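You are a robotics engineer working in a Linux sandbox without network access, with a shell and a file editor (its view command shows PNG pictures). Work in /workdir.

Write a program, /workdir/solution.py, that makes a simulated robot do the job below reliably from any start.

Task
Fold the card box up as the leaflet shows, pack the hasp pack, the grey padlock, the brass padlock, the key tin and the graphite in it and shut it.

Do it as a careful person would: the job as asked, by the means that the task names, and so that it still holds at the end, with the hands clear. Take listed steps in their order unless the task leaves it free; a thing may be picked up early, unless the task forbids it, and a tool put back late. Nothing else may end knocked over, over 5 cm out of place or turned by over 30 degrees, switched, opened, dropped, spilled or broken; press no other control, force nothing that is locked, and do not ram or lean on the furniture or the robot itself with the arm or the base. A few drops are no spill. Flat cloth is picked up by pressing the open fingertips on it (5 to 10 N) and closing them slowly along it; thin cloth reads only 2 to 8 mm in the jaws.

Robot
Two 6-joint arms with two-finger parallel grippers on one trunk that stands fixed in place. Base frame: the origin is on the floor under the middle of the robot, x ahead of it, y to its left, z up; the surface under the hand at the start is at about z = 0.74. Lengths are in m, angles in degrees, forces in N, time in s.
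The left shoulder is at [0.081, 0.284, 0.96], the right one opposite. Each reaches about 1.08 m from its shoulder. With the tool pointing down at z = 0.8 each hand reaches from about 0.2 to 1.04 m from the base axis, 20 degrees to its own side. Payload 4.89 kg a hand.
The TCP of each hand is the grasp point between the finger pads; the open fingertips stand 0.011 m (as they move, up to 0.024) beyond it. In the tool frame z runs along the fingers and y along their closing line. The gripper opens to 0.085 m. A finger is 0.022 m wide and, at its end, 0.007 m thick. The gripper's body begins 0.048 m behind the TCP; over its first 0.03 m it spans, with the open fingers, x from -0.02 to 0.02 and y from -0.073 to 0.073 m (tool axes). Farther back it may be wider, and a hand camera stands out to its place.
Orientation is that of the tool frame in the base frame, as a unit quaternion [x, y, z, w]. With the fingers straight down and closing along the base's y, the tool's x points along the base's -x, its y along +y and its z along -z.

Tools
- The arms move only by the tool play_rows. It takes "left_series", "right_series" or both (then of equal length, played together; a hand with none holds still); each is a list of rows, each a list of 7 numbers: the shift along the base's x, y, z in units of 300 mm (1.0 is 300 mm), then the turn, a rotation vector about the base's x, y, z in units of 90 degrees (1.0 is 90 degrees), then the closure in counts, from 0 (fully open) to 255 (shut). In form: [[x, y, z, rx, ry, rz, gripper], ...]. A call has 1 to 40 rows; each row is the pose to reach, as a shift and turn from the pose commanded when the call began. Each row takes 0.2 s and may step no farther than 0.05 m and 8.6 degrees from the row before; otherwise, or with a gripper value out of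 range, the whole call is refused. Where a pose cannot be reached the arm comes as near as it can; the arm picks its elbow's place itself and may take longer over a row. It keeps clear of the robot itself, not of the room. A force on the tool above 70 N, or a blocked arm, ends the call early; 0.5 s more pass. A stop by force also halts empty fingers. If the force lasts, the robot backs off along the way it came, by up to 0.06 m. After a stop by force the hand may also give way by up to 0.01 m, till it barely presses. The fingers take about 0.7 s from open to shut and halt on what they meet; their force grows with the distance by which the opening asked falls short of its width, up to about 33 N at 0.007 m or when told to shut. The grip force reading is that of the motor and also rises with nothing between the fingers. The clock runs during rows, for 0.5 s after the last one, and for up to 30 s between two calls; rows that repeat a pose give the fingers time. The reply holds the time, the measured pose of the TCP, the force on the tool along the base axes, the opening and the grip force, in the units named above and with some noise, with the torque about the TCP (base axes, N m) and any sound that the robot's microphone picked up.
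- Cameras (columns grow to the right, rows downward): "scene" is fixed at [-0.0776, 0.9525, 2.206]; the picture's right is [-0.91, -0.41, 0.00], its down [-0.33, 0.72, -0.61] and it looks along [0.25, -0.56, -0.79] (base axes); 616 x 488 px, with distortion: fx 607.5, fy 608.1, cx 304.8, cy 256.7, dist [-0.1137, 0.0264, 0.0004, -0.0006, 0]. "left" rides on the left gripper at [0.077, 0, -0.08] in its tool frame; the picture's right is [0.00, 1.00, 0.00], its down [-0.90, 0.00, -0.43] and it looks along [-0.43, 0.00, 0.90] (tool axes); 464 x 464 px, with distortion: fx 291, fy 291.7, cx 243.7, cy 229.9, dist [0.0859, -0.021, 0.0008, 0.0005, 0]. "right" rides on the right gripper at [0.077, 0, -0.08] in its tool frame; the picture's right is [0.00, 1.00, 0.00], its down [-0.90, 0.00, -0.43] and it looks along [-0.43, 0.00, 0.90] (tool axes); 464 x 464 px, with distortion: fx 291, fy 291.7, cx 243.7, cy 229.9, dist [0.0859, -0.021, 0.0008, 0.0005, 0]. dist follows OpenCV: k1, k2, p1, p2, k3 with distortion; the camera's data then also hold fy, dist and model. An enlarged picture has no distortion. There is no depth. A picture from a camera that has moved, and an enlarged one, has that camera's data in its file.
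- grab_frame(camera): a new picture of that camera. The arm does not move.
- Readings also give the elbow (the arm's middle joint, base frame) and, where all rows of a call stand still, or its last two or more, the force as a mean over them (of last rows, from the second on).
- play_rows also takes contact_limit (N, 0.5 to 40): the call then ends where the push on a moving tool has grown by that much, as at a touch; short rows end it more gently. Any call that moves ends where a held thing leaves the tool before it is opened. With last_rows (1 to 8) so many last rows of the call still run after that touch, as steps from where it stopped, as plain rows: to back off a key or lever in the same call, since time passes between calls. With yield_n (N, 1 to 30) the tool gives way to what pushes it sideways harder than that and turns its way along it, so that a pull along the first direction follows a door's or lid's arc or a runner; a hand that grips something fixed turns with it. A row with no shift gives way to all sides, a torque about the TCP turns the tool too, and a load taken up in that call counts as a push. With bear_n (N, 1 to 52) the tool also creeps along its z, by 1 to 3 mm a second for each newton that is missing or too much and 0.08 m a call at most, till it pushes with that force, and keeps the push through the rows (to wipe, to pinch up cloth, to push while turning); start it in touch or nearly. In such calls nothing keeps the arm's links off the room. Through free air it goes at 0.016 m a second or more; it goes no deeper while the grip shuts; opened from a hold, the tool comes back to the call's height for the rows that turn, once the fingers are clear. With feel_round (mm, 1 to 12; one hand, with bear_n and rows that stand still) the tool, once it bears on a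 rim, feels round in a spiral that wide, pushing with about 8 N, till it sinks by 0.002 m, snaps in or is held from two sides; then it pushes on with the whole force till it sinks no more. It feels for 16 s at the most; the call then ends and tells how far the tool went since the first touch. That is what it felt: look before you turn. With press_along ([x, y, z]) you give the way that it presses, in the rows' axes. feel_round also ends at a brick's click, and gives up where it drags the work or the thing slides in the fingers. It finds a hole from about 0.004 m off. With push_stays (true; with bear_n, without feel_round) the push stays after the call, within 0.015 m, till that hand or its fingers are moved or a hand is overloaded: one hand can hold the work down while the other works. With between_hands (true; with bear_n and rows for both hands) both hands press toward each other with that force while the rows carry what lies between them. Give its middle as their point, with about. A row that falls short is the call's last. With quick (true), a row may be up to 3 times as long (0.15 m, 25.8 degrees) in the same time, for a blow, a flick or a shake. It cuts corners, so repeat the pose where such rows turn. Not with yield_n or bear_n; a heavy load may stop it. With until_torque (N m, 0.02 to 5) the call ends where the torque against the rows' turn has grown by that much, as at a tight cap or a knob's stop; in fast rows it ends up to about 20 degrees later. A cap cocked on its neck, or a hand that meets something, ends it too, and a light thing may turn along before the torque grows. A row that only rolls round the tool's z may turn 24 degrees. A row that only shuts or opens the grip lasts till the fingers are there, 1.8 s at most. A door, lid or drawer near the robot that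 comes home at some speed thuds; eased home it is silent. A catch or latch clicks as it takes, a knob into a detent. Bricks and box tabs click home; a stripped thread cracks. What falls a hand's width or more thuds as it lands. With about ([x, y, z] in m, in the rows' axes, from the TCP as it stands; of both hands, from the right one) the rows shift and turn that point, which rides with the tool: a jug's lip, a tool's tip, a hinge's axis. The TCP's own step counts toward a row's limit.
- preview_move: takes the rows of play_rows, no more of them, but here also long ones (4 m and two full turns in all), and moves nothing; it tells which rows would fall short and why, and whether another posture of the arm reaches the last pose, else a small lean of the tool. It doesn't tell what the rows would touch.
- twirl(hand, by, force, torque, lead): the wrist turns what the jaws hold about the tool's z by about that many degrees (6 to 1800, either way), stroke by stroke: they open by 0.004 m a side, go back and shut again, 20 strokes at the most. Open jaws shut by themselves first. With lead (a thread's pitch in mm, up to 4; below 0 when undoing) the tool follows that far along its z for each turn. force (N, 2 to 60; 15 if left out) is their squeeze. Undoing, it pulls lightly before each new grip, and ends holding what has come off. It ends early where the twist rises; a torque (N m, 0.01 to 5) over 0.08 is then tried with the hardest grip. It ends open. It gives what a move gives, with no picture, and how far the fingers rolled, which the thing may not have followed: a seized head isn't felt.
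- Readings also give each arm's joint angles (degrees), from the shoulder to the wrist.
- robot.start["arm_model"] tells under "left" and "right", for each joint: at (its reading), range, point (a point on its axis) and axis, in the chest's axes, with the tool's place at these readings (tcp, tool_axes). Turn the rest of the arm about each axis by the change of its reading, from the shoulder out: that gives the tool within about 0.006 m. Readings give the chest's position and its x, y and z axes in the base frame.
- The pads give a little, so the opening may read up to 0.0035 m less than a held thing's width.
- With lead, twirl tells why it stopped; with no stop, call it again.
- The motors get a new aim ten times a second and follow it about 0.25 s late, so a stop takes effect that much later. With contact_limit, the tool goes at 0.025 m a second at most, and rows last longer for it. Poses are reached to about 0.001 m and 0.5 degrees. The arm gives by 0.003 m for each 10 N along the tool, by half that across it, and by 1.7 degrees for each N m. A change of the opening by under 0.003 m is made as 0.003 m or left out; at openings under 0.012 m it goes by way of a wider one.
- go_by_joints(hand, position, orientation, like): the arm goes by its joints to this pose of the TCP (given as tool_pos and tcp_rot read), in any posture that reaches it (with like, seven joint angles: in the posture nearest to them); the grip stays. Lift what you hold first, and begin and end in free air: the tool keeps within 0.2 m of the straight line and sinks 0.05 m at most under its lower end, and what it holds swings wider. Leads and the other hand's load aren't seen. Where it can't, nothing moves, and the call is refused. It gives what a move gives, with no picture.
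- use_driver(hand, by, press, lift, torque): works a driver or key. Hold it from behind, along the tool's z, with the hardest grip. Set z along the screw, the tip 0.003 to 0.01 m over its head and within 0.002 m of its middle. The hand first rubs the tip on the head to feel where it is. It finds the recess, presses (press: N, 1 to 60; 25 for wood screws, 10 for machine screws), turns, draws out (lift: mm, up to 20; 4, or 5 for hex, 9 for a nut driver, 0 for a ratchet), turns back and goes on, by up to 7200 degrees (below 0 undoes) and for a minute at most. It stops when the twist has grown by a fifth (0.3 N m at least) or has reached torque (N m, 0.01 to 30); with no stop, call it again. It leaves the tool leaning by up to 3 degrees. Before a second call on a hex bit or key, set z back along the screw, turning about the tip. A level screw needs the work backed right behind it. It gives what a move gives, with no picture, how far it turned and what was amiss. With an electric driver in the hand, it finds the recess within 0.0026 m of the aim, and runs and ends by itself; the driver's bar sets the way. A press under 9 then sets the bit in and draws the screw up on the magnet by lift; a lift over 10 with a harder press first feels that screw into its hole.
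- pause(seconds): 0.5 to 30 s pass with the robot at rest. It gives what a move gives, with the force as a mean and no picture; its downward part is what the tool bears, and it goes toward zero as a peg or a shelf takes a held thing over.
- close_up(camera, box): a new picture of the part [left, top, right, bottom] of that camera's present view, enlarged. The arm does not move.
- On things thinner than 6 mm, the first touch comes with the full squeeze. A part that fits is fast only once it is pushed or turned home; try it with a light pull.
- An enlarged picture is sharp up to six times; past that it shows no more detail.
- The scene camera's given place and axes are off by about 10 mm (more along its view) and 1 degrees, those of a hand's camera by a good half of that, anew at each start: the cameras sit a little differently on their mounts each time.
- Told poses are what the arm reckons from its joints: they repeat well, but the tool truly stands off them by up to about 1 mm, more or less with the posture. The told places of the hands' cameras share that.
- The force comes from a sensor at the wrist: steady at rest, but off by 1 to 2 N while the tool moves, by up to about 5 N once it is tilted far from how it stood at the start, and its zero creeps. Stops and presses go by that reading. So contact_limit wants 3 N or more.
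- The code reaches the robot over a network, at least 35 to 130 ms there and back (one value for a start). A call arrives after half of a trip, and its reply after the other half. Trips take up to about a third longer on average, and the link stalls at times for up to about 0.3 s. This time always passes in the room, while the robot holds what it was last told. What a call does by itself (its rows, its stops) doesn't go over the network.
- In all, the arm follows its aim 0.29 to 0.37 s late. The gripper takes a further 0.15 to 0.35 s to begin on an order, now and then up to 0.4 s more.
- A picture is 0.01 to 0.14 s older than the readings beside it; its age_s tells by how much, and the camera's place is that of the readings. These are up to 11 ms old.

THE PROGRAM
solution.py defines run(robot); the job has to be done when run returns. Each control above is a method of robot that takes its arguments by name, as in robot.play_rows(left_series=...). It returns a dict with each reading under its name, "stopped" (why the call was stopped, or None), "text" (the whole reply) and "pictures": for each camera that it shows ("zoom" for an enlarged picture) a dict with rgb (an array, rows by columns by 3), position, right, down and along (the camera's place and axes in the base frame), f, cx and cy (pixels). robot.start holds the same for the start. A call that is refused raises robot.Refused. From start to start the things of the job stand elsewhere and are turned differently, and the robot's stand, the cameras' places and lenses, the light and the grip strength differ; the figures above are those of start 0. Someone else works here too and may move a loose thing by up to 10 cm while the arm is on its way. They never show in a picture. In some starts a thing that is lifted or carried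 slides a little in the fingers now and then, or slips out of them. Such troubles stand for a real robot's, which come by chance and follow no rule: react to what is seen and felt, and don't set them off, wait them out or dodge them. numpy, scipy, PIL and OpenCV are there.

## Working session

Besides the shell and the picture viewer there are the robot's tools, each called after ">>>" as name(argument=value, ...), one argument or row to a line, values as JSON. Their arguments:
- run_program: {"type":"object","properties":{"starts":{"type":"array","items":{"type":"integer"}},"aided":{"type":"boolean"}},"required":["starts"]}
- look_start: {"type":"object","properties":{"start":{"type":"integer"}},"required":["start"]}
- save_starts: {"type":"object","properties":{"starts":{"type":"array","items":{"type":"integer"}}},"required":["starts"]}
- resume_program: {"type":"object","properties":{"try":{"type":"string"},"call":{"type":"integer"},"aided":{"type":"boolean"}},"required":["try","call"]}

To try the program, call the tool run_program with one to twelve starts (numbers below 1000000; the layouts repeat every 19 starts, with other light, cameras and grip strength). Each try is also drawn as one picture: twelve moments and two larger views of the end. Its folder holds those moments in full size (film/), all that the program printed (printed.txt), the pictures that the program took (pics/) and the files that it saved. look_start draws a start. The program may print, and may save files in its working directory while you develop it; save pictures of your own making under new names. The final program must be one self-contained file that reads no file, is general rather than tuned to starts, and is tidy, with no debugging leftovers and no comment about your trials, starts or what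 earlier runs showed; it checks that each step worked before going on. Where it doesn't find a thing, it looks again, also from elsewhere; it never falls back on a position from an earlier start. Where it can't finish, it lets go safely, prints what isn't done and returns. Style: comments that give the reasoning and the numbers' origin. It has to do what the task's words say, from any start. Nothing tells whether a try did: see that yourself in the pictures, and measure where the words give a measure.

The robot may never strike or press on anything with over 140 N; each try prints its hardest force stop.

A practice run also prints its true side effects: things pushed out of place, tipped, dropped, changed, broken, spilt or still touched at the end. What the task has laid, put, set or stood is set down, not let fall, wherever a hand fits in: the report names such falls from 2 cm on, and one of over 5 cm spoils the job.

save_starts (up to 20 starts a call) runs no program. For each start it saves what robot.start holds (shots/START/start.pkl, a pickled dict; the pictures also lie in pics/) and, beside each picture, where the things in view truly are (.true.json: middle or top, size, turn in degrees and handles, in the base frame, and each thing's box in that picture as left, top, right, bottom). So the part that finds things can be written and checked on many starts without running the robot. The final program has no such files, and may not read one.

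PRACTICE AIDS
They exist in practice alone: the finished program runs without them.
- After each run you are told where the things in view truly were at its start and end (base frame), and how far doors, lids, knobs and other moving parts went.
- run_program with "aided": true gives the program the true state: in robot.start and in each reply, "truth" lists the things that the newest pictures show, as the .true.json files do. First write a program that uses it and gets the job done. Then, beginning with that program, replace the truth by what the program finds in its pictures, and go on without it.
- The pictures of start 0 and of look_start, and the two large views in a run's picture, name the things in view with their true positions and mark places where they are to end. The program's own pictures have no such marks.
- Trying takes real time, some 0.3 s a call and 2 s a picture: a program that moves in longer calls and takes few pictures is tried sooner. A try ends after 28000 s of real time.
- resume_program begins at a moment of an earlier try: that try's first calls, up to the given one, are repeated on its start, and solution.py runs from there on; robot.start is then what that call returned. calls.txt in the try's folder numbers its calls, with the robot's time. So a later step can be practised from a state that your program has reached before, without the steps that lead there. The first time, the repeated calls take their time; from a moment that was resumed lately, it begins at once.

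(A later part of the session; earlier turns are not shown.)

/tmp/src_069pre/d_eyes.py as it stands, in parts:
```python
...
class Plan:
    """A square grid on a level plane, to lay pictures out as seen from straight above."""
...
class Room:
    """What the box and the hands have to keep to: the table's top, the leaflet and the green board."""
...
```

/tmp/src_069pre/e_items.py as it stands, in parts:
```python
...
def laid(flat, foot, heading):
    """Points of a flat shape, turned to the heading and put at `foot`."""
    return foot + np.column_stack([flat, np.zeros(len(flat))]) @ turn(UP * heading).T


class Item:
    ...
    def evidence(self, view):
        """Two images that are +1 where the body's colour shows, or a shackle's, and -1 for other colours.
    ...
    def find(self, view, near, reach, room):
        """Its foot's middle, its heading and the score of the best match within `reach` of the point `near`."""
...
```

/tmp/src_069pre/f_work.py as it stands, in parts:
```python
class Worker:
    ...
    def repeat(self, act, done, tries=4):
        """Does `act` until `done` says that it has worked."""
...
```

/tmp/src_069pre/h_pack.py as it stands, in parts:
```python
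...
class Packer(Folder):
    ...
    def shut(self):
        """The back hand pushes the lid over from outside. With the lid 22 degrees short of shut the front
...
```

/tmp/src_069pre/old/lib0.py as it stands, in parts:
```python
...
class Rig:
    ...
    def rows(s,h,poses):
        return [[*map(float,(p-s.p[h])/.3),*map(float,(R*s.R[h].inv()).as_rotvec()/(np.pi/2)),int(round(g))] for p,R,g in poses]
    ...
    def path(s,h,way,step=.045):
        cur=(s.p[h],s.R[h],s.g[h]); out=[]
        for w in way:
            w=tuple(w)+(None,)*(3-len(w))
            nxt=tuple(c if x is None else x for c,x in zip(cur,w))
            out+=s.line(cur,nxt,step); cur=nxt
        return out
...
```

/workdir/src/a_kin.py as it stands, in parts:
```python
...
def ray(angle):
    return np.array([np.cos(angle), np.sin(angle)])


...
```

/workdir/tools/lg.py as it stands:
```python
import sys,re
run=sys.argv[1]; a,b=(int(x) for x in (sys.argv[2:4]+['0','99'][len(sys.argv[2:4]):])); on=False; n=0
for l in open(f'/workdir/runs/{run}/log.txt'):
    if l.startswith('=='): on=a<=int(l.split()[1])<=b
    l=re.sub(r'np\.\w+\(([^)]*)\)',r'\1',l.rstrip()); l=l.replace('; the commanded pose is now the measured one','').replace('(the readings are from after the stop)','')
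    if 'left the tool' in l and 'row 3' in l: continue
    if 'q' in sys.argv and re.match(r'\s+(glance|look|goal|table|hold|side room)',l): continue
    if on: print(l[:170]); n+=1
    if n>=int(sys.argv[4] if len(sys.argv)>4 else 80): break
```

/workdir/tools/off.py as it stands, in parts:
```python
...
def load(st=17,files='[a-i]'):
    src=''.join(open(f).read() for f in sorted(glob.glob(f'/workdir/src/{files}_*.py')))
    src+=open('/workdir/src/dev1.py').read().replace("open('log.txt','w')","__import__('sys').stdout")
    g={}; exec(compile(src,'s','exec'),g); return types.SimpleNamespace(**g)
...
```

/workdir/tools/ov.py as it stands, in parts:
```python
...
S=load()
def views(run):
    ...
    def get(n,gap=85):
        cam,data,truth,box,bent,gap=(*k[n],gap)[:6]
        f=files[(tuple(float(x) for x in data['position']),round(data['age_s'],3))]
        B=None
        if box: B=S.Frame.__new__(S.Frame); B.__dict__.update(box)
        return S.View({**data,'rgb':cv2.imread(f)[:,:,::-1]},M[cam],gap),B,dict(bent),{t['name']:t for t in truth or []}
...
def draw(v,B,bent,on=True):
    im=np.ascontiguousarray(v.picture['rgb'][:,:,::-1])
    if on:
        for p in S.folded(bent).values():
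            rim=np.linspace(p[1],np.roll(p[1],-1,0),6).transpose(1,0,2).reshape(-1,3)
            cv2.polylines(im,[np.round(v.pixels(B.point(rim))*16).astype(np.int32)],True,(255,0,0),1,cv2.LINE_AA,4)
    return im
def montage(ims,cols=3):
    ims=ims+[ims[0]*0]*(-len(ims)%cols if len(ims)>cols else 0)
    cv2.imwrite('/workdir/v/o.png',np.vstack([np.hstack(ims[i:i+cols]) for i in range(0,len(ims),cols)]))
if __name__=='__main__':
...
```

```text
truly, at the start (base frame, m): card box middle [0.52, -0.228, 0.741], turned 156.0 degrees; hasp pack middle [0.639, 0.111, 0.76], turned 123.0 degrees; card box inside top [0.52, -0.23, 0.743], turned 156.0 degrees; grey padlock middle [0.668, 0.223, 0.76], turned 123.0 degrees; brass padlock middle [0.718, 0.15, 0.759], turned 123.0 degrees; key tin middle [0.555, 0.179, 0.76], turned 123.0 degrees; graphite middle [0.576, 0.079, 0.76], turned 123.0 degrees; box leaflet middle [0.865, -0.249, 0.873], turned -102.0 degrees; card box left side middle [0.635, -0.281, 0.741], turned to 0.0 degrees (shut 90.0, open 0.0); card box left front ear middle [0.683, -0.176, 0.741], turned to -0.0 degrees (shut 90.0, open 0.0); card box left back ear middle [0.588, -0.384, 0.741], turned to 0.0 degrees (shut 90.0, open 0.0); shed set board middle [0.628, 0.149, 0.745], turned 123.0 degrees; card box front wall middle [0.567, -0.125, 0.741], turned to -0.0 degrees (shut 90.0, open 0.0); card box wall top middle [0.579, -0.099, 0.741], turned to -0.0 degrees (shut 90.0, open 0.0); card box back wall middle [0.473, -0.332, 0.741], turned to -0.0 degrees (shut 90.0, open 0.0); card box left lid wing middle [0.533, -0.482, 0.741], turned to 0.0 degrees (shut 90.0, open 0.0)
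truly, at the end (base frame, m): card box inside top [0.515, -0.163, 0.743], turned -180.0 degrees; card box wall top middle [0.515, -0.075, 0.79], turned to 90.9 degrees (shut 90.0, open 0.0); card box back wall middle [0.516, -0.25, 0.766], turned to 90.0 degrees (shut 90.0, open 0.0); card box front wall middle [0.515, -0.072, 0.766], turned to 89.4 degrees (shut 90.0, open 0.0); card box lid middle [0.515, -0.166, 0.787], turned to 92.3 degrees (shut 90.0, open 0.0); card box inner wall middle [0.515, -0.079, 0.766], turned to 88.2 degrees (shut 90.0, open 0.0); card box lid flap middle [0.515, -0.083, 0.764], turned to 87.9 degrees (shut 90.0, open 0.0); card box left lid wing middle [0.611, -0.163, 0.768], turned to 93.9 degrees (shut 90.0, open 0.0); card box left side middle [0.617, -0.161, 0.766], turned to 89.4 degrees (shut 90.0, open 0.0); card box right lid wing middle [0.419, -0.164, 0.768], turned to 93.3 degrees (shut 90.0, open 0.0); card box right side middle [0.413, -0.162, 0.766], turned to 89.4 degrees (shut 90.0, open 0.0); shed set board middle [0.628, 0.149, 0.745], turned 123.0 degrees; box leaflet middle [0.865, -0.249, 0.873], turned -102.0 degrees
truly, parts that move: card box left side turns from 90 (shut) to 0 (open) degrees: 0 at the start, 0 to 145.9 on the way, 89.4 at the end; card box left front ear turns from 90 (shut) to 0 (open) degrees: -0 at the start, -27.2 to 153.1 on the way, 89.6 at the end; card box left back ear turns from 90 (shut) to 0 (open) degrees: 0 at the start, -27.2 to 154.8 on the way, 89.6 at the end; card box front wall turns from 90 (shut) to 0 (open) degrees: -0 at the start, -0 to 90.6 on the way, 89.4 at the end; card box wall top turns from 90 (shut) to 0 (open) degrees: -0 at the start, -0 to 94.8 on the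 way, 90.9 at the end; card box back wall turns from 90 (shut) to 0 (open) degrees: -0 at the start, -0.9 to 90.5 on the way, 90 at the end; card box left lid wing turns from 90 (shut) to 0 (open) degrees: 0 at the start, 0 to 157.3 on the way, 93.9 at the end; card box right side turns from 90 (shut) to 0 (open) degrees: 0 at the start, 0 to 146.1 on the way, 89.4 at the end

start 522: the program ran to its end; ended at 740 s after 361 calls; force stops 0; side effects: none; picture: runs/069_start522/film.png
truly, at the start (base frame, m): card box middle [0.504, -0.152, 0.741], turned 163.0 degrees; hasp pack middle [0.535, 0.21, 0.76], turned -117.0 degrees; card box inside top [0.503, -0.153, 0.743], turned 163.0 degrees; grey padlock middle [0.424, 0.179, 0.76], turned -117.0 degrees; brass padlock middle [0.461, 0.259, 0.759], turned -117.0 degrees; key tin middle [0.518, 0.104, 0.76], turned -117.0 degrees; graphite middle [0.594, 0.172, 0.76], turned -117.0 degrees; box leaflet middle [0.786, -0.199, 0.873], turned -89.0 degrees; card box left side middle [0.624, -0.19, 0.741], turned to 0.0 degrees (shut 90.0, open 0.0); card box left back ear middle [0.59, -0.298, 0.741], turned to 0.0 degrees (shut 90.0, open 0.0); shed set board middle [0.507, 0.182, 0.745], turned -117.0 degrees; card box back wall middle [0.47, -0.26, 0.741], turned to -0.0 degrees (shut 90.0, open 0.0); card box left front ear middle [0.659, -0.08, 0.741], turned to -0.0 degrees (shut 90.0, open 0.0); card box front wall middle [0.538, -0.043, 0.741], turned to -0.0 degrees (shut 90.0, open 0.0); card box left lid wing middle [0.547, -0.402, 0.741], turned to 0.0 degrees (shut 90.0, open 0.0); card box wall top middle [0.546, -0.017, 0.741], turned to -0.0 degrees (shut 90.0, open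 0.0)
truly, at the end (base frame, m): card box middle [0.494, -0.177, 0.741], turned 180.0 degrees; card box inside top [0.494, -0.178, 0.743], turned 180.0 degrees; card box wall top middle [0.495, -0.09, 0.791], turned to 90.5 degrees (shut 90.0, open 0.0); card box back wall middle [0.493, -0.266, 0.766], turned to 89.9 degrees (shut 90.0, open 0.0); card box front wall middle [0.495, -0.087, 0.766], turned to 89.4 degrees (shut 90.0, open 0.0); card box lid middle [0.494, -0.182, 0.787], turned to 92.3 degrees (shut 90.0, open 0.0); card box inner wall middle [0.495, -0.094, 0.766], turned to 88.7 degrees (shut 90.0, open 0.0); card box lid flap middle [0.495, -0.098, 0.764], turned to 87.9 degrees (shut 90.0, open 0.0); card box left lid wing middle [0.589, -0.18, 0.768], turned to 94.9 degrees (shut 90.0, open 0.0); card box left side middle [0.596, -0.177, 0.766], turned to 89.4 degrees (shut 90.0, open 0.0); box leaflet middle [0.786, -0.199, 0.873], turned -89.0 degrees; card box right lid wing middle [0.399, -0.178, 0.768], turned to 94.7 degrees (shut 90.0, open 0.0); card box right side middle [0.392, -0.176, 0.766], turned to 89.4 degrees (shut 90.0, open 0.0); shed set board middle [0.507, 0.182, 0.745], turned -117.0 degrees
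truly, parts that move: card box left side turns from 90 (shut) to 0 (open) degrees: 0 at the start, 0 to 146.1 on the way, 89.4 at the end; card box left back ear turns from 90 (shut) to 0 (open) degrees: 0 at the start, -27.9 to 158.1 on the way, 89.6 at the end; card box back wall turns from 90 (shut) to 0 (open) degrees: -0 at the start, -0.2 to 90.5 on the way, 89.9 at the end; card box left front ear turns from 90 (shut) to 0 (open) degrees: -0 at the start, -27.9 to 153.9 on the way, 89.6 at the end; card box front wall turns from 90 (shut) to 0 (open) degrees: -0 at the start, -0 to 90.6 on the way, 89.4 at the end; card box left lid wing turns from 90 (shut) to 0 (open) degrees: 0 at the start, 0 to 158.9 on the way, 94.9 at the end; card box wall top turns from 90 (shut) to 0 (open) degrees: -0 at the start, -0 to 95 on the way, 90.5 at the end; card box inner wall turns from 90 (shut) to 0 (open) degrees: -0 at the start, -0 to 123.4 on the way, 88.7 at the end

start 542: the program ran to its end; ended at 772 s after 380 calls; force stops 0; side effects: none; picture: runs/069_start542/film.png
truly, at the start (base frame, m): card box middle [0.431, -0.202, 0.741], turned 174.0 degrees; hasp pack middle [0.469, 0.172, 0.76], turned -157.0 degrees; card box inside top [0.431, -0.204, 0.743], turned 174.0 degrees; grey padlock middle [0.364, 0.221, 0.76], turned -157.0 degrees; brass padlock middle [0.444, 0.256, 0.759], turned -157.0 degrees; key tin middle [0.386, 0.102, 0.76], turned -157.0 degrees; graphite middle [0.488, 0.104, 0.76], turned -157.0 degrees; box leaflet middle [0.763, -0.225, 0.873], turned -103.0 degrees; card box left side middle [0.557, -0.215, 0.741], turned to 0.0 degrees (shut 90.0, open 0.0); card box left back ear middle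 [0.545, -0.328, 0.741], turned to 0.0 degrees (shut 90.0, open 0.0); card box left front ear middle [0.569, -0.101, 0.741], turned to -0.0 degrees (shut 90.0, open 0.0); card box left lid wing middle [0.524, -0.438, 0.741], turned to 0.0 degrees (shut 90.0, open 0.0); card box back wall middle [0.42, -0.315, 0.741], turned to -0.0 degrees (shut 90.0, open 0.0); card box front wall middle [0.443, -0.089, 0.741], turned to -0.0 degrees (shut 90.0, open 0.0); shed set board middle [0.429, 0.168, 0.745], turned -157.0 degrees; card box wall top middle [0.446, -0.061, 0.741], turned to -0.0 degrees (shut 90.0, open 0.0)
truly, at the end (base frame, m): card box inside top [0.505, -0.164, 0.743], turned 180.0 degrees; card box wall top middle [0.505, -0.076, 0.79], turned to 91.0 degrees (shut 90.0, open 0.0); card box back wall middle [0.504, -0.251, 0.766], turned to 90.0 degrees (shut 90.0, open 0.0); card box lid middle [0.505, -0.167, 0.787], turned to 92.3 degrees (shut 90.0, open 0.0); card box front wall middle [0.505, -0.073, 0.766], turned to 89.4 degrees (shut 90.0, open 0.0); card box inner wall middle [0.505, -0.08, 0.766], turned to 88.2 degrees (shut 90.0, open 0.0); card box lid flap middle [0.505, -0.083, 0.764], turned to 87.9 degrees (shut 90.0, open 0.0); box leaflet middle [0.763, -0.225, 0.873], turned -103.0 degrees; card box left lid wing middle [0.6, -0.165, 0.768], turned to 94.2 degrees (shut 90.0, open 0.0); card box left side middle [0.607, -0.162, 0.766], turned to 89.4 degrees (shut 90.0, open 0.0); card box right lid wing middle [0.409, -0.164, 0.768], turned to 93.3 degrees (shut 90.0, open 0.0); card box right side middle [0.403, -0.161, 0.766], turned to 89.4 degrees (shut 90.0, open 0.0); shed set board middle [0.429, 0.168, 0.745], turned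 -157.0 degrees
truly, parts that move: card box left side turns from 90 (shut) to 0 (open) degrees: 0 at the start, 0 to 146 on the way, 89.4 at the end; card box left back ear turns from 90 (shut) to 0 (open) degrees: 0 at the start, -27.4 to 155.6 on the way, 89.6 at the end; card box left front ear turns from 90 (shut) to 0 (open) degrees: -0 at the start, -27.4 to 153.7 on the way, 89.6 at the end; card box left lid wing turns from 90 (shut) to 0 (open) degrees: 0 at the start, 0 to 157.8 on the way, 94.2 at the end; card box back wall turns from 90 (shut) to 0 (open) degrees: -0 at the start, -0.2 to 90.5 on the way, 90 at the end; card box front wall turns from 90 (shut) to 0 (open) degrees: -0 at the start, -0 to 90.6 on the way, 89.4 at the end; card box wall top turns from 90 (shut) to 0 (open) degrees: -0 at the start, -0 to 95 on the way, 91 at the end; card box lid turns from 90 (shut) to 0 (open) degrees: 0 at the start, -6.1 to 92.3 on the way, 92.3 at the end

start 557: the program ran to its end; ended at 841 s after 403 calls; force stops 0; side effects: none; picture: runs/069_start557/film.png
truly, at the start (base frame, m): card box middle [0.465, -0.265, 0.741], turned 141.0 degrees; hasp pack middle [0.434, 0.123, 0.76], turned 29.0 degrees; card box inside top [0.464, -0.266, 0.743], turned 141.0 degrees; grey padlock middle [0.544, 0.086, 0.76], turned 29.0 degrees; brass padlock middle [0.468, 0.041, 0.759], turned 29.0 degrees; key tin middle [0.508, 0.202, 0.76], turned 29.0 degrees; graphite middle [0.407, 0.188, 0.76], turned 29.0 degrees; card box left side middle [0.564, -0.344, 0.741], turned to 0.0 degrees (shut 90.0, open 0.0); shed set board middle [0.473, 0.131, 0.745], turned 29.0 degrees; card box left front ear middle [0.636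, -0.255, 0.741], turned to -0.0 degrees (shut 90.0, open 0.0); card box left back ear middle [0.492, -0.432, 0.741], turned to 0.0 degrees (shut 90.0, open 0.0); card box front wall middle [0.537, -0.176, 0.741], turned to -0.0 degrees (shut 90.0, open 0.0); card box back wall middle [0.394, -0.354, 0.741], turned to -0.0 degrees (shut 90.0, open 0.0); card box wall top middle [0.554, -0.155, 0.741], turned to -0.0 degrees (shut 90.0, open 0.0); card box inner wall middle [0.571, -0.133, 0.741], turned to -0.0 degrees (shut 90.0, open 0.0); box leaflet middle [0.801, -0.149, 0.873], turned -94.0 degrees
truly, at the end (base frame, m): card box inside top [0.507, -0.16, 0.743], turned -180.0 degrees; card box wall top middle [0.507, -0.073, 0.791], turned to 89.4 degrees (shut 90.0, open 0.0); card box back wall middle [0.507, -0.248, 0.766], turned to 90.0 degrees (shut 90.0, open 0.0); card box front wall middle [0.507, -0.069, 0.766], turned to 89.4 degrees (shut 90.0, open 0.0); card box lid middle [0.507, -0.164, 0.787], turned to 92.3 degrees (shut 90.0, open 0.0); card box inner wall middle [0.507, -0.076, 0.767], turned to 89.8 degrees (shut 90.0, open 0.0); card box lid flap middle [0.507, -0.08, 0.764], turned to 87.9 degrees (shut 90.0, open 0.0); card box left lid wing middle [0.603, -0.161, 0.768], turned to 93.6 degrees (shut 90.0, open 0.0); card box left side middle [0.609, -0.159, 0.766], turned to 89.4 degrees (shut 90.0, open 0.0); box leaflet middle [0.801, -0.149, 0.873], turned -94.0 degrees; card box right lid wing middle [0.411, -0.161, 0.768], turned to 95.0 degrees (shut 90.0, open 0.0); card box right side middle [0.405, -0.159, 0.766], turned to 89.4 degrees (shut 90.0, open 0.0); shed set board middle [0.473, 0.131, 0.745], turned 29.0 degrees
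truly, parts that move: card box left side turns from 90 (shut) to 0 (open) degrees: 0 at the start, 0 to 145.2 on the way, 89.4 at the end; card box left front ear turns from 90 (shut) to 0 (open) degrees: -0 at the start, -25.3 to 154.6 on the way, 89.6 at the end; card box left back ear turns from 90 (shut) to 0 (open) degrees: 0 at the start, -25.3 to 156.5 on the way, 89.6 at the end; card box front wall turns from 90 (shut) to 0 (open) degrees: -0 at the start, -0 to 90.6 on the way, 89.4 at the end; card box back wall turns from 90 (shut) to 0 (open) degrees: -0 at the start, -0.5 to 90.5 on the way, 90 at the end; card box wall top turns from 90 (shut) to 0 (open) degrees: -0 at the start, -0 to 94.8 on the way, 89.4 at the end; card box inner wall turns from 90 (shut) to 0 (open) degrees: -0 at the start, -0 to 122.4 on the way, 89.8 at the end; card box lid turns from 90 (shut) to 0 (open) degrees: -0 at the start, -3.2 to 92.3 on the way, 92.3 at the end

start 584: the program ran to its end; ended at 856 s after 424 calls; force stops 0; side effects: none; picture: runs/069_start584/film.png
truly, at the start (base frame, m): card box middle [0.425, -0.21, 0.741], turned -7.0 degrees; hasp pack middle [0.577, 0.237, 0.76], turned 83.0 degrees; card box inside top [0.425, -0.208, 0.743], turned -7.0 degrees; grey padlock middle [0.671, 0.304, 0.76], turned 83.0 degrees; brass padlock middle [0.662, 0.216, 0.759], turned 83.0 degrees; key tin middle [0.556, 0.343, 0.76], turned 83.0 degrees; graphite middle [0.508, 0.253, 0.76], turned 83.0 degrees; box leaflet middle [0.721, -0.2, 0.873], turned -87.0 degrees; card box right back ear middle [0.565, -0.114, 0.741], turned to 0.0 degrees (shut 90.0, open 0.0); card box right side middle [0.55, -0.226, 0.741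], turned to 0.0 degrees (shut 90.0, open 0.0); card box right lid wing middle [0.569, -0.001, 0.741], turned to 0.0 degrees (shut 90.0, open 0.0); shed set board middle [0.593, 0.273, 0.745], turned 83.0 degrees; card box right front ear middle [0.535, -0.34, 0.741], turned to -0.0 degrees (shut 90.0, open 0.0); card box back wall middle [0.44, -0.097, 0.741], turned to -0.0 degrees (shut 90.0, open 0.0); card box lid middle [0.454, 0.011, 0.741], turned to 0.0 degrees (shut 90.0, open 0.0); card box front wall middle [0.411, -0.323, 0.741], turned to -0.0 degrees (shut 90.0, open 0.0)
truly, at the end (base frame, m): card box inside top [0.433, -0.316, 0.743], turned -1.0 degrees; card box wall top middle [0.433, -0.404, 0.79], turned to 92.0 degrees (shut 90.0, open 0.0); card box back wall middle [0.434, -0.229, 0.766], turned to 90.0 degrees (shut 90.0, open 0.0); card box front wall middle [0.433, -0.407, 0.766], turned to 89.4 degrees (shut 90.0, open 0.0); card box inner wall middle [0.433, -0.4, 0.766], turned to 87.2 degrees (shut 90.0, open 0.0); card box lid middle [0.433, -0.313, 0.787], turned to 92.3 degrees (shut 90.0, open 0.0); card box lid flap middle [0.433, -0.397, 0.764], turned to 88.0 degrees (shut 90.0, open 0.0); card box right lid wing middle [0.529, -0.316, 0.768], turned to 94.7 degrees (shut 90.0, open 0.0); card box right side middle [0.535, -0.319, 0.766], turned to 89.4 degrees (shut 90.0, open 0.0); box leaflet middle [0.721, -0.2, 0.873], turned -87.0 degrees; card box left lid wing middle [0.338, -0.314, 0.768], turned to 94.6 degrees (shut 90.0, open 0.0); card box left side middle [0.332, -0.317, 0.766], turned to 89.4 degrees (shut 90.0, open 0.0)
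truly, parts that move: card box right back ear turns from 90 (shut) to 0 (open) degrees: 0 at the start, -27.6 to 154.6 on the way, 89.6 at the end; card box right side turns from 90 (shut) to 0 (open) degrees: 0 at the start, 0 to 146 on the way, 89.4 at the end; card box right lid wing turns from 90 (shut) to 0 (open) degrees: 0 at the start, 0 to 158.7 on the way, 94.7 at the end; card box right front ear turns from 90 (shut) to 0 (open) degrees: -0 at the start, -27.7 to 154.6 on the way, 89.6 at the end; card box back wall turns from 90 (shut) to 0 (open) degrees: -0 at the start, -1.9 to 90.5 on the way, 90 at the end; card box lid turns from 90 (shut) to 0 (open) degrees: 0 at the start, -5 to 92.3 on the way, 92.3 at the end; card box front wall turns from 90 (shut) to 0 (open) degrees: -0 at the start, -0 to 90.6 on the way, 89.4 at the end; card box lid flap turns from 90 (shut) to 0 (open) degrees: 0 at the start, 0 to 108.2 on the way, 88 at the end

start 605: the program ran to its end; ended at 844 s after 435 calls; force stops 0; side effects: none; picture: runs/069_start605/film.png
truly, at the start (base frame, m): card box middle [0.388, -0.232, 0.741], turned 175.0 degrees; hasp pack middle [0.597, 0.198, 0.76], turned -81.0 degrees; card box inside top [0.388, -0.234, 0.743], turned 175.0 degrees; grey padlock middle [0.525, 0.108, 0.76], turned -81.0 degrees; brass padlock middle [0.509, 0.194, 0.759], turned -81.0 degrees; key tin middle [0.646, 0.102, 0.76], turned -81.0 degrees; graphite middle [0.667, 0.202, 0.76], turned -81.0 degrees; box leaflet middle [0.742, -0.242, 0.873], turned -94.0 degrees; shed set board middle [0.591, 0.159, 0.745], turned -81.0 degrees; card box left side middle [0.514, -0.243, 0.741], turned to 0.0 degrees (shut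 90.0, open 0.0); card box left front ear middle [0.524, -0.129, 0.741], turned to -0.0 degrees (shut 90.0, open 0.0); card box left back ear middle [0.504, -0.356, 0.741], turned to 0.0 degrees (shut 90.0, open 0.0); card box front wall middle [0.398, -0.119, 0.741], turned to -0.0 degrees (shut 90.0, open 0.0); card box left lid wing middle [0.484, -0.467, 0.741], turned to 0.0 degrees (shut 90.0, open 0.0); card box back wall middle [0.378, -0.346, 0.741], turned to -0.0 degrees (shut 90.0, open 0.0); card box wall top middle [0.401, -0.091, 0.741], turned to -0.0 degrees (shut 90.0, open 0.0)
truly, at the end (base frame, m): card box inside top [0.502, -0.164, 0.743], turned 180.0 degrees; card box wall top middle [0.503, -0.076, 0.791], turned to 89.1 degrees (shut 90.0, open 0.0); box leaflet middle [0.742, -0.242, 0.873], turned -94.0 degrees; card box back wall middle [0.502, -0.251, 0.766], turned to 90.0 degrees (shut 90.0, open 0.0); card box front wall middle [0.503, -0.073, 0.766], turned to 89.4 degrees (shut 90.0, open 0.0); card box lid middle [0.502, -0.167, 0.787], turned to 92.3 degrees (shut 90.0, open 0.0); card box inner wall middle [0.503, -0.08, 0.767], turned to 90.0 degrees (shut 90.0, open 0.0); card box lid flap middle [0.503, -0.083, 0.764], turned to 87.9 degrees (shut 90.0, open 0.0); card box left lid wing middle [0.598, -0.165, 0.768], turned to 94.8 degrees (shut 90.0, open 0.0); card box left side middle [0.604, -0.162, 0.766], turned to 89.4 degrees (shut 90.0, open 0.0); card box right lid wing middle [0.407, -0.164, 0.768], turned to 93.7 degrees (shut 90.0, open 0.0); card box right side middle [0.401, -0.162, 0.766], turned to 89.4 degrees (shut 90.0, open 0.0); shed set board middle [0.591, 0.159, 0.745], turned -81.0 degrees
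truly, parts that move: card box left side turns from 90 (shut) to 0 (open) degrees: 0 at the start, 0 to 145.8 on the way, 89.4 at the end; card box left front ear turns from 90 (shut) to 0 (open) degrees: -0 at the start, -27 to 153.6 on the way, 89.6 at the end; card box left back ear turns from 90 (shut) to 0 (open) degrees: 0 at the start, -26.9 to 154.4 on the way, 89.6 at the end; card box front wall turns from 90 (shut) to 0 (open) degrees: -0 at the start, -0 to 90.6 on the way, 89.4 at the end; card box left lid wing turns from 90 (shut) to 0 (open) degrees: 0 at the start, 0 to 158.9 on the way, 94.8 at the end; card box back wall turns from 90 (shut) to 0 (open) degrees: -0 at the start, -0.2 to 90.5 on the way, 90 at the end; card box wall top turns from 90 (shut) to 0 (open) degrees: -0 at the start, -0 to 94.6 on the way, 89.1 at the end; card box lid turns from 90 (shut) to 0 (open) degrees: 0 at the start, -1.8 to 92.3 on the way, 92.3 at the end
```

```bash
cd /workdir
cp -r src /tmp/src_069; python3 tools/sumry.py 069; ls runs/069_start605
```

```text
069_start381 DONE 806.2 881 | 1:slide 3:click52 7:slide lid 92.0
069_start401 DONE 762.8 807 | 1:slide 3:click44 13:g lid 92.5
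069_start421 DONE 776.5 814 | 1:slide 3:click44 9:g 13:g lid 92.5
069_start441 DONE 806.4 866 | 1:slide 1:pry 3:click44 9:g 12:g 13:g lid 92.5
069_start464 DONE 771.6 828 | 1:slide 3:slide 3:click44 7:slide lid 92.0
069_start488 DONE 746.8 799 | 1:slide 3:click44 9:g 13:g lid 92.0
069_start512 DONE 846.2 896 | 2:slide 3:click44 7:slide 13:RETRY(something is in the way of the graphite) 13:g lid 91.5
069_start522 DONE 739.6 779 | 1:slide 3:click44 9:g 13:g lid 92.5
069_start542 DONE 772.0 842 | 1:slide 3:click44 4:slide 7:slide lid 93.0
069_start557 DONE 840.6 887 | 0:short 0:short 1:slide 3:slide 3:click44 5:slide lid 92.5
069_start584 DONE 855.6 909 | 1:slide 2:slide 3:click52 4:slide 7:slide 13:RETRY(stopped in row 11 (left hand): the held thing left) 13:g lid 93.0
069_start605 DONE 844.1 879 | 1:slide 3:slide 3:click44 4:slide 7:slide 7:slide 9:g 10:RETRY(stopped in row 6 (left hand): the held thing left ) 10:g 13:g 13:RETRY(stopped in row 8 (left hand): the held thing left ) 13:g 13:g lid 92.0
calls.txt
film
film.png
kept.pkl
log.txt
pics
printed.txt
solution.py
state0.pkl
state1.pkl
state10.pkl
state11.pkl
state12.pkl
state13.pkl
state14.pkl
state2.pkl
state3.pkl
state4.pkl
state5.pkl
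state6.pkl
state7.pkl
state8.pkl
state9.pkl
```

```bash
cd /workdir && python3 tools/lg.py 069_start512 12 13 40; echo ----; python3 tools/lg.py 069_start584 13 13 30; echo ---; python3 tools/lg.py 069_start605 10 10 24;  python3 tools/lg.py 069_start605 13 13 30
```

```text
== 12 pack the key tin #337 702s real 739
   #339 spot key tin (array([ 46.9, 342.5,  11. ]), 1.14) err 2.0 -1.7 0 tilt 0
   grip key tin 45.2 16.9
   glance -6427.0 [ -2327.  -9801. -25746.]
   set down -0.1 [ 1.7 -0.4  2. ]
   #352 spot key tin (array([53., 35.,  3.]), 0.81) err 1.1 -0.5 0 tilt 0
== 13 pack the graphite #352 727s real 762
   #354 spot graphite (array([ 63.1, 245.4,  11. ]), 1.22) err 6.7 0.0 -1 tilt 0
   grip graphite 25.5 13.7
   glance -5669.0 [ -1835.  -9596. -19275.]
   STOP stopped in row 7 (left hand): the force on the tool changed by as much as was asked; the commanded pose now lies on the row's line, as far along as the tool got
   set down 16.7 [ 0.9 -0.5 -0.5] stopped in row 7 (left hand): the force on the tool changed by as much as was as
   STOP stopped in row 18 (left hand): the force on the tool changed by as much as was asked; the commanded pose now lies on the row's line, as far along as the tool got
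Starting the step again: something is in the way of the graphite
   #370 spot graphite (array([ 66.8, 240.5,  11. ]), 1.3) err -0.2 0.0 -1 tilt 0
   #372 spot graphite (array([ 69.8, 237.5,  11. ]), 1.21) err -4.3 -0.9 1 tilt 0
   #375 spot graphite (array([ 66.8, 235.5,  11. ]), 1.15) err -4.5 2.7 -1 tilt 0
   grip graphite 25.5 14.0
   glance -5273.0 [ -2932. -14366. -28157.]
   set down 0.3 [1.1 0.1 1.3]
   #388 spot graphite (array([ 67., -32.,   3.]), 1.25) err -3.2 0.4 0 tilt 0
----
== 13 pack the graphite #373 753s real 797
   #375 spot graphite (array([  71.9, -572.9,   11. ]), 1.22) err 0.7 -0.0 -1 tilt 0
   grip graphite 25.6 11.5
   STOP stopped in row 11 (left hand): the held thing left the tool
   HEARD thud
Starting the step again: stopped in row 11 (left hand): the held thing left the tool
   #383 spot graphite (array([  69.4, -394.4,    0. ]), 1.3) err 2.9 1.0 1 tilt 0
   #385 spot graphite (array([  69.4, -393.4,    0. ]), 1.29) err 2.5 0.1 1 tilt 0
   #388 spot graphite (array([  67.4, -392.4,    0. ]), 1.25) err 0.3 0.1 0 tilt 0
   grip graphite 25.6 12.4
   glance -4809.0 [  -631.  -7610. -11100.]
   set down 0.7 [-0.8  1.1  3.3]
   #401 spot graphite (array([ 63., -29.,   3.]), 1.28) err 3.1 -0.1 0 tilt 0
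---
== 10 pack the grey padlock #325 651s real 673
   #327 spot grey padlock (array([  5.5, 265.9,  11. ]), 0.92) err -2.2 -0.1 -2 tilt 0
   grip grey padlock 44.6 17.9
   STOP stopped in row 6 (left hand): the held thing left the tool
Starting the step again: stopped in row 6 (left hand): the held thing left the tool
   #335 spot grey padlock (array([  1.5, 238.1,  11. ]), 0.96) err -1.2 -0.4 -1 tilt 0
   #337 spot grey padlock (array([  1.5, 237.1,  11. ]), 1.03) err -1.1 -1.4 2 tilt 0
   #338 spot brass padlock (array([ -6.9, 352.9,  11. ]), 0.98) err 0.4 0.2 -1 tilt 0
   #338 spot key tin (array([144.5, 263.6,  11. ]), 1.2) err 0.0 1.5 0 tilt 0
   #338 spot graphite (array([197.2, 348.8,  11. ]), 0.29) err 19.8 30.8 -81 tilt 0
   #340 spot grey padlock (array([  0.5, 237.1,  11. ]), 0.89) err -2.1 -1.5 0 tilt 0
   grip grey padlock 44.6 18.1
   glance -7633.0 [ -1658. -10317. -21686.]
   set down 0.2 [-0.9  0.   3.9]
   #353 spot grey padlock (array([-52., -21.,   3.]), 0.86) err -3.1 -0.4 1 tilt 0
== 13 pack the graphite #384 747s real 770
   #386 spot graphite (array([164.1, 367.7,  11. ]), 1.11) err -4.1 1.1 0 tilt 0
   grip graphite 25.6 8.2
   grip graphite 25.6 16.9
   STOP stopped in row 8 (left hand): the held thing left the tool
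Starting the step again: stopped in row 8 (left hand): the held thing left the tool
   #395 spot graphite (array([142.3, 286.5,  11. ]), 1.26) err -0.8 1.1 -1 tilt 0
   #397 spot graphite (array([142.3, 285.5,  11. ]), 1.23) err 0.1 1.6 -1 tilt 0
   #400 spot graphite (array([144.3, 290.5,  11. ]), 1.08) err -5.2 1.0 -1 tilt 0
   grip graphite 25.6 8.6
   grip graphite 25.6 17.2
   glance -5555.0 [ -2998. -13756. -18903.]
   set down 0.7 [-0.4 -0.4  4.2]
   #414 spot graphite (array([ 64., -34.,   3.]), 1.29) err -3.0 0.6 0 tilt 0
```

```bash
cd /workdir && grep -h -E "pinch|press " runs/069_start*/log.txt | cut -c1-170; cat runs/069_start512/printed.txt | head
```

```text
   pinch 9.2 [-0.2  0.6  1.1] [-44.9  84.6  16.3]
   [271s #122] press 44 clicks 0 [64.  83.9 53.6] FL [ 0.3 -0.4 -0.3] FR [-10.3  -2.7  42.7] 
   pinch 9.2 [-0.3 -0.   0.9] [-44.7  84.3  16.4]
   [283s #129] press 52 clicks 2 [63.9 83.6 51. ] FL [ 0.8 -0.1 -0.5] FR [-9.3 -3.8 49.4] 
   pinch 9.2 [-1.7  3.6  7.4] [-43.9  84.8  19. ]
   [262s #123] press 44 clicks 2 [63.9 83.5 50.9] FL [-1.   0.7 -0.3] FR [-8.4 -1.6 41.9] 
   pinch 9.1 [0.4 1.4 2.3] [-45.1  85.3  16.1]
   [269s #123] press 44 clicks 2 [63.2 82.5 51.2] FL [ 1.1  0.3 -0.6] FR [-8.2 -1.3 40.8] 
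   pinch 9.2 [-0.3  0.3  0.1] [-44.7  84.   15.8]
   [311s #146] press 44 clicks 2 [63.8 83.  51.2] FL [ 0.8 -0.1 -0. ] FR [-10.2  -1.5  41.9] 
   pinch 9.2 [-0.6  2.1  4.2] [-44.5  84.1  18.6]
   [270s #133] press 44 clicks 2 [63.6 83.3 51.3] FL [ 0.2  0.2 -0.4] FR [-10.7  -0.4  39.8] 
   pinch 9.1 [0.1 0.4 0.1] [-45.1  85.3  16.4]
   [260s #123] press 44 clicks 2 [63.5 83.  51.1] FL [ 0.9  0.2 -0.5] FR [-8.7 -1.3 41. ] 
   pinch 9.2 [0.1 0.7 0.3] [-44.8  84.4  16.4]
   [261s #122] press 44 clicks 2 [63.4 83.2 51. ] FL [ 0.8  0.3 -0.3] FR [-8.8 -1.4 41. ] 
   pinch 9.2 [-0.4 -0.2  0.6] [-45.3  85.1  16.1]
   [255s #124] press 44 clicks 2 [63.5 83.7 51. ] FL [ 0.2 -0.4 -0.3] FR [-9.8 -4.7 40.7] 
   pinch 9.2 [ 0.2 -0.4  0.9] [-44.9  84.4  16. ]
   [252s #122] press 44 clicks 2 [63.8 83.4 50.9] FL [ 1.3 -0.7 -0.3] FR [-9.5 -2.5 41.4] 
   pinch 9.1 [-0.1  0.6  0.9] [-45.   84.2  15.9]
   [298s #135] press 44 clicks 2 [63.8 83.1 50.9] FL [ 0.5  0.  -0.2] FR [-8.9 -3.1 41.8] 
   pinch 9.2 [-0.9  0.6  3.9] [-44.3  85.4  17. ]
   [276s #132] press 44 clicks 0 [63.8 86.7 53.1] FL [-6.  -5.4 41.2] FR [-0.4  0.5  0.2] 
   pinch 9.2 [-0.2 -0.1  0.2] [-44.1  85.9  17.5]
   [288s #139] press 52 clicks 2 [63.  86.  50.2] FL [-7.9 -7.7 45.2] FR [ 1.5  2.8 -1.5] 
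   pinch 9.4 [-0.9  0.7  4.4] [-44.5  84.7  16.9]
   [269s #131] press 44 clicks 2 [63.9 83.1 51. ] FL [ 0.5 -1.   0.9] FR [-9.4 -1.5 40.4] 
```

```bash
cd /workdir && cat tools/ov.py | head -30; cat tools/items.py; ls runs/069_start512/pics | tail -30 | tr '\n' ' '
```

```text
"""ov.py RUN call... : program pictures with the believed box drawn in -> v/o.png"""
import sys,glob,pickle; sys.path.insert(0,'/workdir/tools')
from off import *
import cv2
S=load()
def views(run):
    k=pickle.load(open(f'/workdir/runs/{run}/kept.pkl','rb'))
    st=pickle.load(open(sorted(glob.glob(f'/workdir/runs/{run}/state*.pkl'),key=lambda f:int(f.split('state')[-1][:-4]))[-1],'rb'))
    M={h:S.Camera() for h in S.HANDS}
    for h,c in st['cams'].items(): M[h].__dict__.update(c)
    files={}
    for f in glob.glob(f'/workdir/runs/{run}/pics/*.json'):
        if 'true' in f: continue
        j=json.load(open(f))
        if 'age_s' in j: files[(tuple(j['position']),round(j['age_s'],3))]=f[:-5]+'.png'
    def get(n,gap=85):
        cam,data,truth,box,bent,gap=(*k[n],gap)[:6]
        f=files[(tuple(float(x) for x in data['position']),round(data['age_s'],3))]
        B=None
        if box: B=S.Frame.__new__(S.Frame); B.__dict__.update(box)
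        return S.View({**data,'rgb':cv2.imread(f)[:,:,::-1]},M[cam],gap),B,dict(bent),{t['name']:t for t in truth or []}
    return k,get
def draw(v,B,bent,on=True):
    im=np.ascontiguousarray(v.picture['rgb'][:,:,::-1])
    if on:
        for p in S.folded(bent).values():
            rim=np.linspace(p[1],np.roll(p[1],-1,0),6).transpose(1,0,2).reshape(-1,3)
            cv2.polylines(im,[np.round(v.pixels(B.point(rim))*16).astype(np.int32)],True,(255,0,0),1,cv2.LINE_AA,4)
    return im
def montage(ims,cols=3):
"""items.py RUN... : item finder on all left pictures of these runs, against truth"""
import sys; sys.path.insert(0,'/workdir/tools')
from ov import *
names=[a for a in sys.argv[1:] if not a[0].isdigit()]
for run in [a for a in sys.argv[1:] if a[0].isdigit()]:
    k,get=views(run)
    st=pickle.load(open(f'/workdir/runs/{run}/state1.pkl','rb')); R=S.Room.__new__(S.Room); R.__dict__.update(st['room'])
    p9=pickle.load(open(f'/workdir/runs/{run}/state9.pkl','rb'))['call'] if glob.glob(f'/workdir/runs/{run}/state9.pkl') else 1e9
    calls=[n for n in k if k[n][0]=='left' and k[n][3] and (n>p9 or n%5==0)]
    for it in S.ITEMS:
        if names and it.name.split()[0] not in names: continue
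        hit=[];false=[]
        for n in calls:
            v,B,bent,t=get(n,k[n][5] if len(k[n])>5 else 85)
            eye,ax=v.station(); near=eye+ax[2]*(740-eye[2])/min(ax[2][2],-.5)
            if eye[2]>740+300: continue
            tr=t.get(it.name); c=None
            if tr:
                a=np.radians(tr['yaw']+(90 if it.shackle else 0)); c=np.array(tr['centre'])*1000; c[:2]-=S.ray(a)*it.shackle/2
                u=v.pixels(c[None])[0]; vis=30<u[0]<430 and 30<u[1]<430 and v.free[int(u[1])+15,int(u[0])]
                near[2]=c[2]-it.height/2
            f=it.find(v,near,200,R)
            if c is not None and f and np.linalg.norm(f[0][:2]-c[:2])<15:
                e=f[0][:2]-c[:2]; per=360 if it.shackle else 180
                hit.append('%d:%.2f(%.0f,%.0f,%.0f)'%(n,f[2],e@S.ray(a),e@S.ray(a+np.pi/2),0 if it.disc else (np.degrees(f[1]-a)+per/2)%per-per/2))
            else:
                if c is not None and vis: hit.append(f'{n}:MISS')
                if f: false.append((round(f[2],2),n))
        print(run,it.name,' '.join(hit),'\n      false',sorted(false)[::-1][:4])
402_left.json 402_left.png 404_left.json 404_left.png 411_left.json 411_left.png 412_right.json 412_right.png 421_left.json 421_left.png 423_left.json 423_left.png 424_left.json 424_left.png 426_left.json 426_left.png 432_left.json 432_left.png 433_right.json 433_right.png 439_left.json 439_left.png 441_left.json 441_left.png 442_right.json 442_right.png 460_left.json 460_left.png 461_right.json 461_right.png 
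```

```bash
cd /workdir && cat > tools/itv.py <<'E'
"""itv.py ITEM RUN:call ... : top view of the thing with true (green) and found (blue) outline and the evidence"""
import sys; sys.path.insert(0,'/workdir/tools')
from ov import *
it=[i for i in S.ITEMS if i.name.startswith(sys.argv[1])][0]; rows=[]
for a in sys.argv[2:]:
    run,n=a.split(':'); k,get=views(run); v,B,bent,t=get(int(n))
    st=pickle.load(open(f'/workdir/runs/{run}/state1.pkl','rb')); R=S.Room.__new__(S.Room); R.__dict__.update(st['room'])
    tr=t[it.name]; an=np.radians(tr['yaw']+(90 if it.shackle else 0)); c=np.array(tr['centre'])*1000; c[:2]-=S.ray(an)*it.shackle/2; c[2]-=it.height/2
    f=it.find(v,c,40,R); print(a,tr['size'],f[2],(f[0]-c)[:2]@S.ray(an))
    P=S.Plan(c,70,.4,c[2]+it.height)
    im=np.ascontiguousarray(np.clip(np.dstack([P.draw(v,v.rgb[...,i]) for i in (2,1,0)]),0,255).astype(np.uint8))
    ev=np.repeat(((P.draw(v,it.evidence(v)[0])+1)*127).astype(np.uint8)[...,None],3,2)
    for img in (im,ev):
        for (p,h),col in (((c,an),(0,255,0)),(f[:2],(255,0,0))):
            cv2.polylines(img,[np.round((S.laid(it.body,p,h)[:,:2]-P.corner)/.4).astype(np.int32)],True,col,1)
    rows.append(np.vstack([im,ev]))
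cv2.imwrite('/workdir/v/o.png',np.hstack(rows))
E
python3 tools/itv.py graph 069_start512:354 069_start512:375 069_start605:400 069_start512:388
```

```text
069_start512:354 [0.078, 0.026, 0.018] 1.222265601158142 3.605289773866326
069_start512:375 [0.078, 0.026, 0.018] 1.1569676399230957 -4.240240480782131
069_start605:400 [0.078, 0.026, 0.018] 1.079316258430481 -4.94020505979338
069_start512:388 [0.078, 0.026, 0.018] 1.2526592016220093 -2.999543085469174
```

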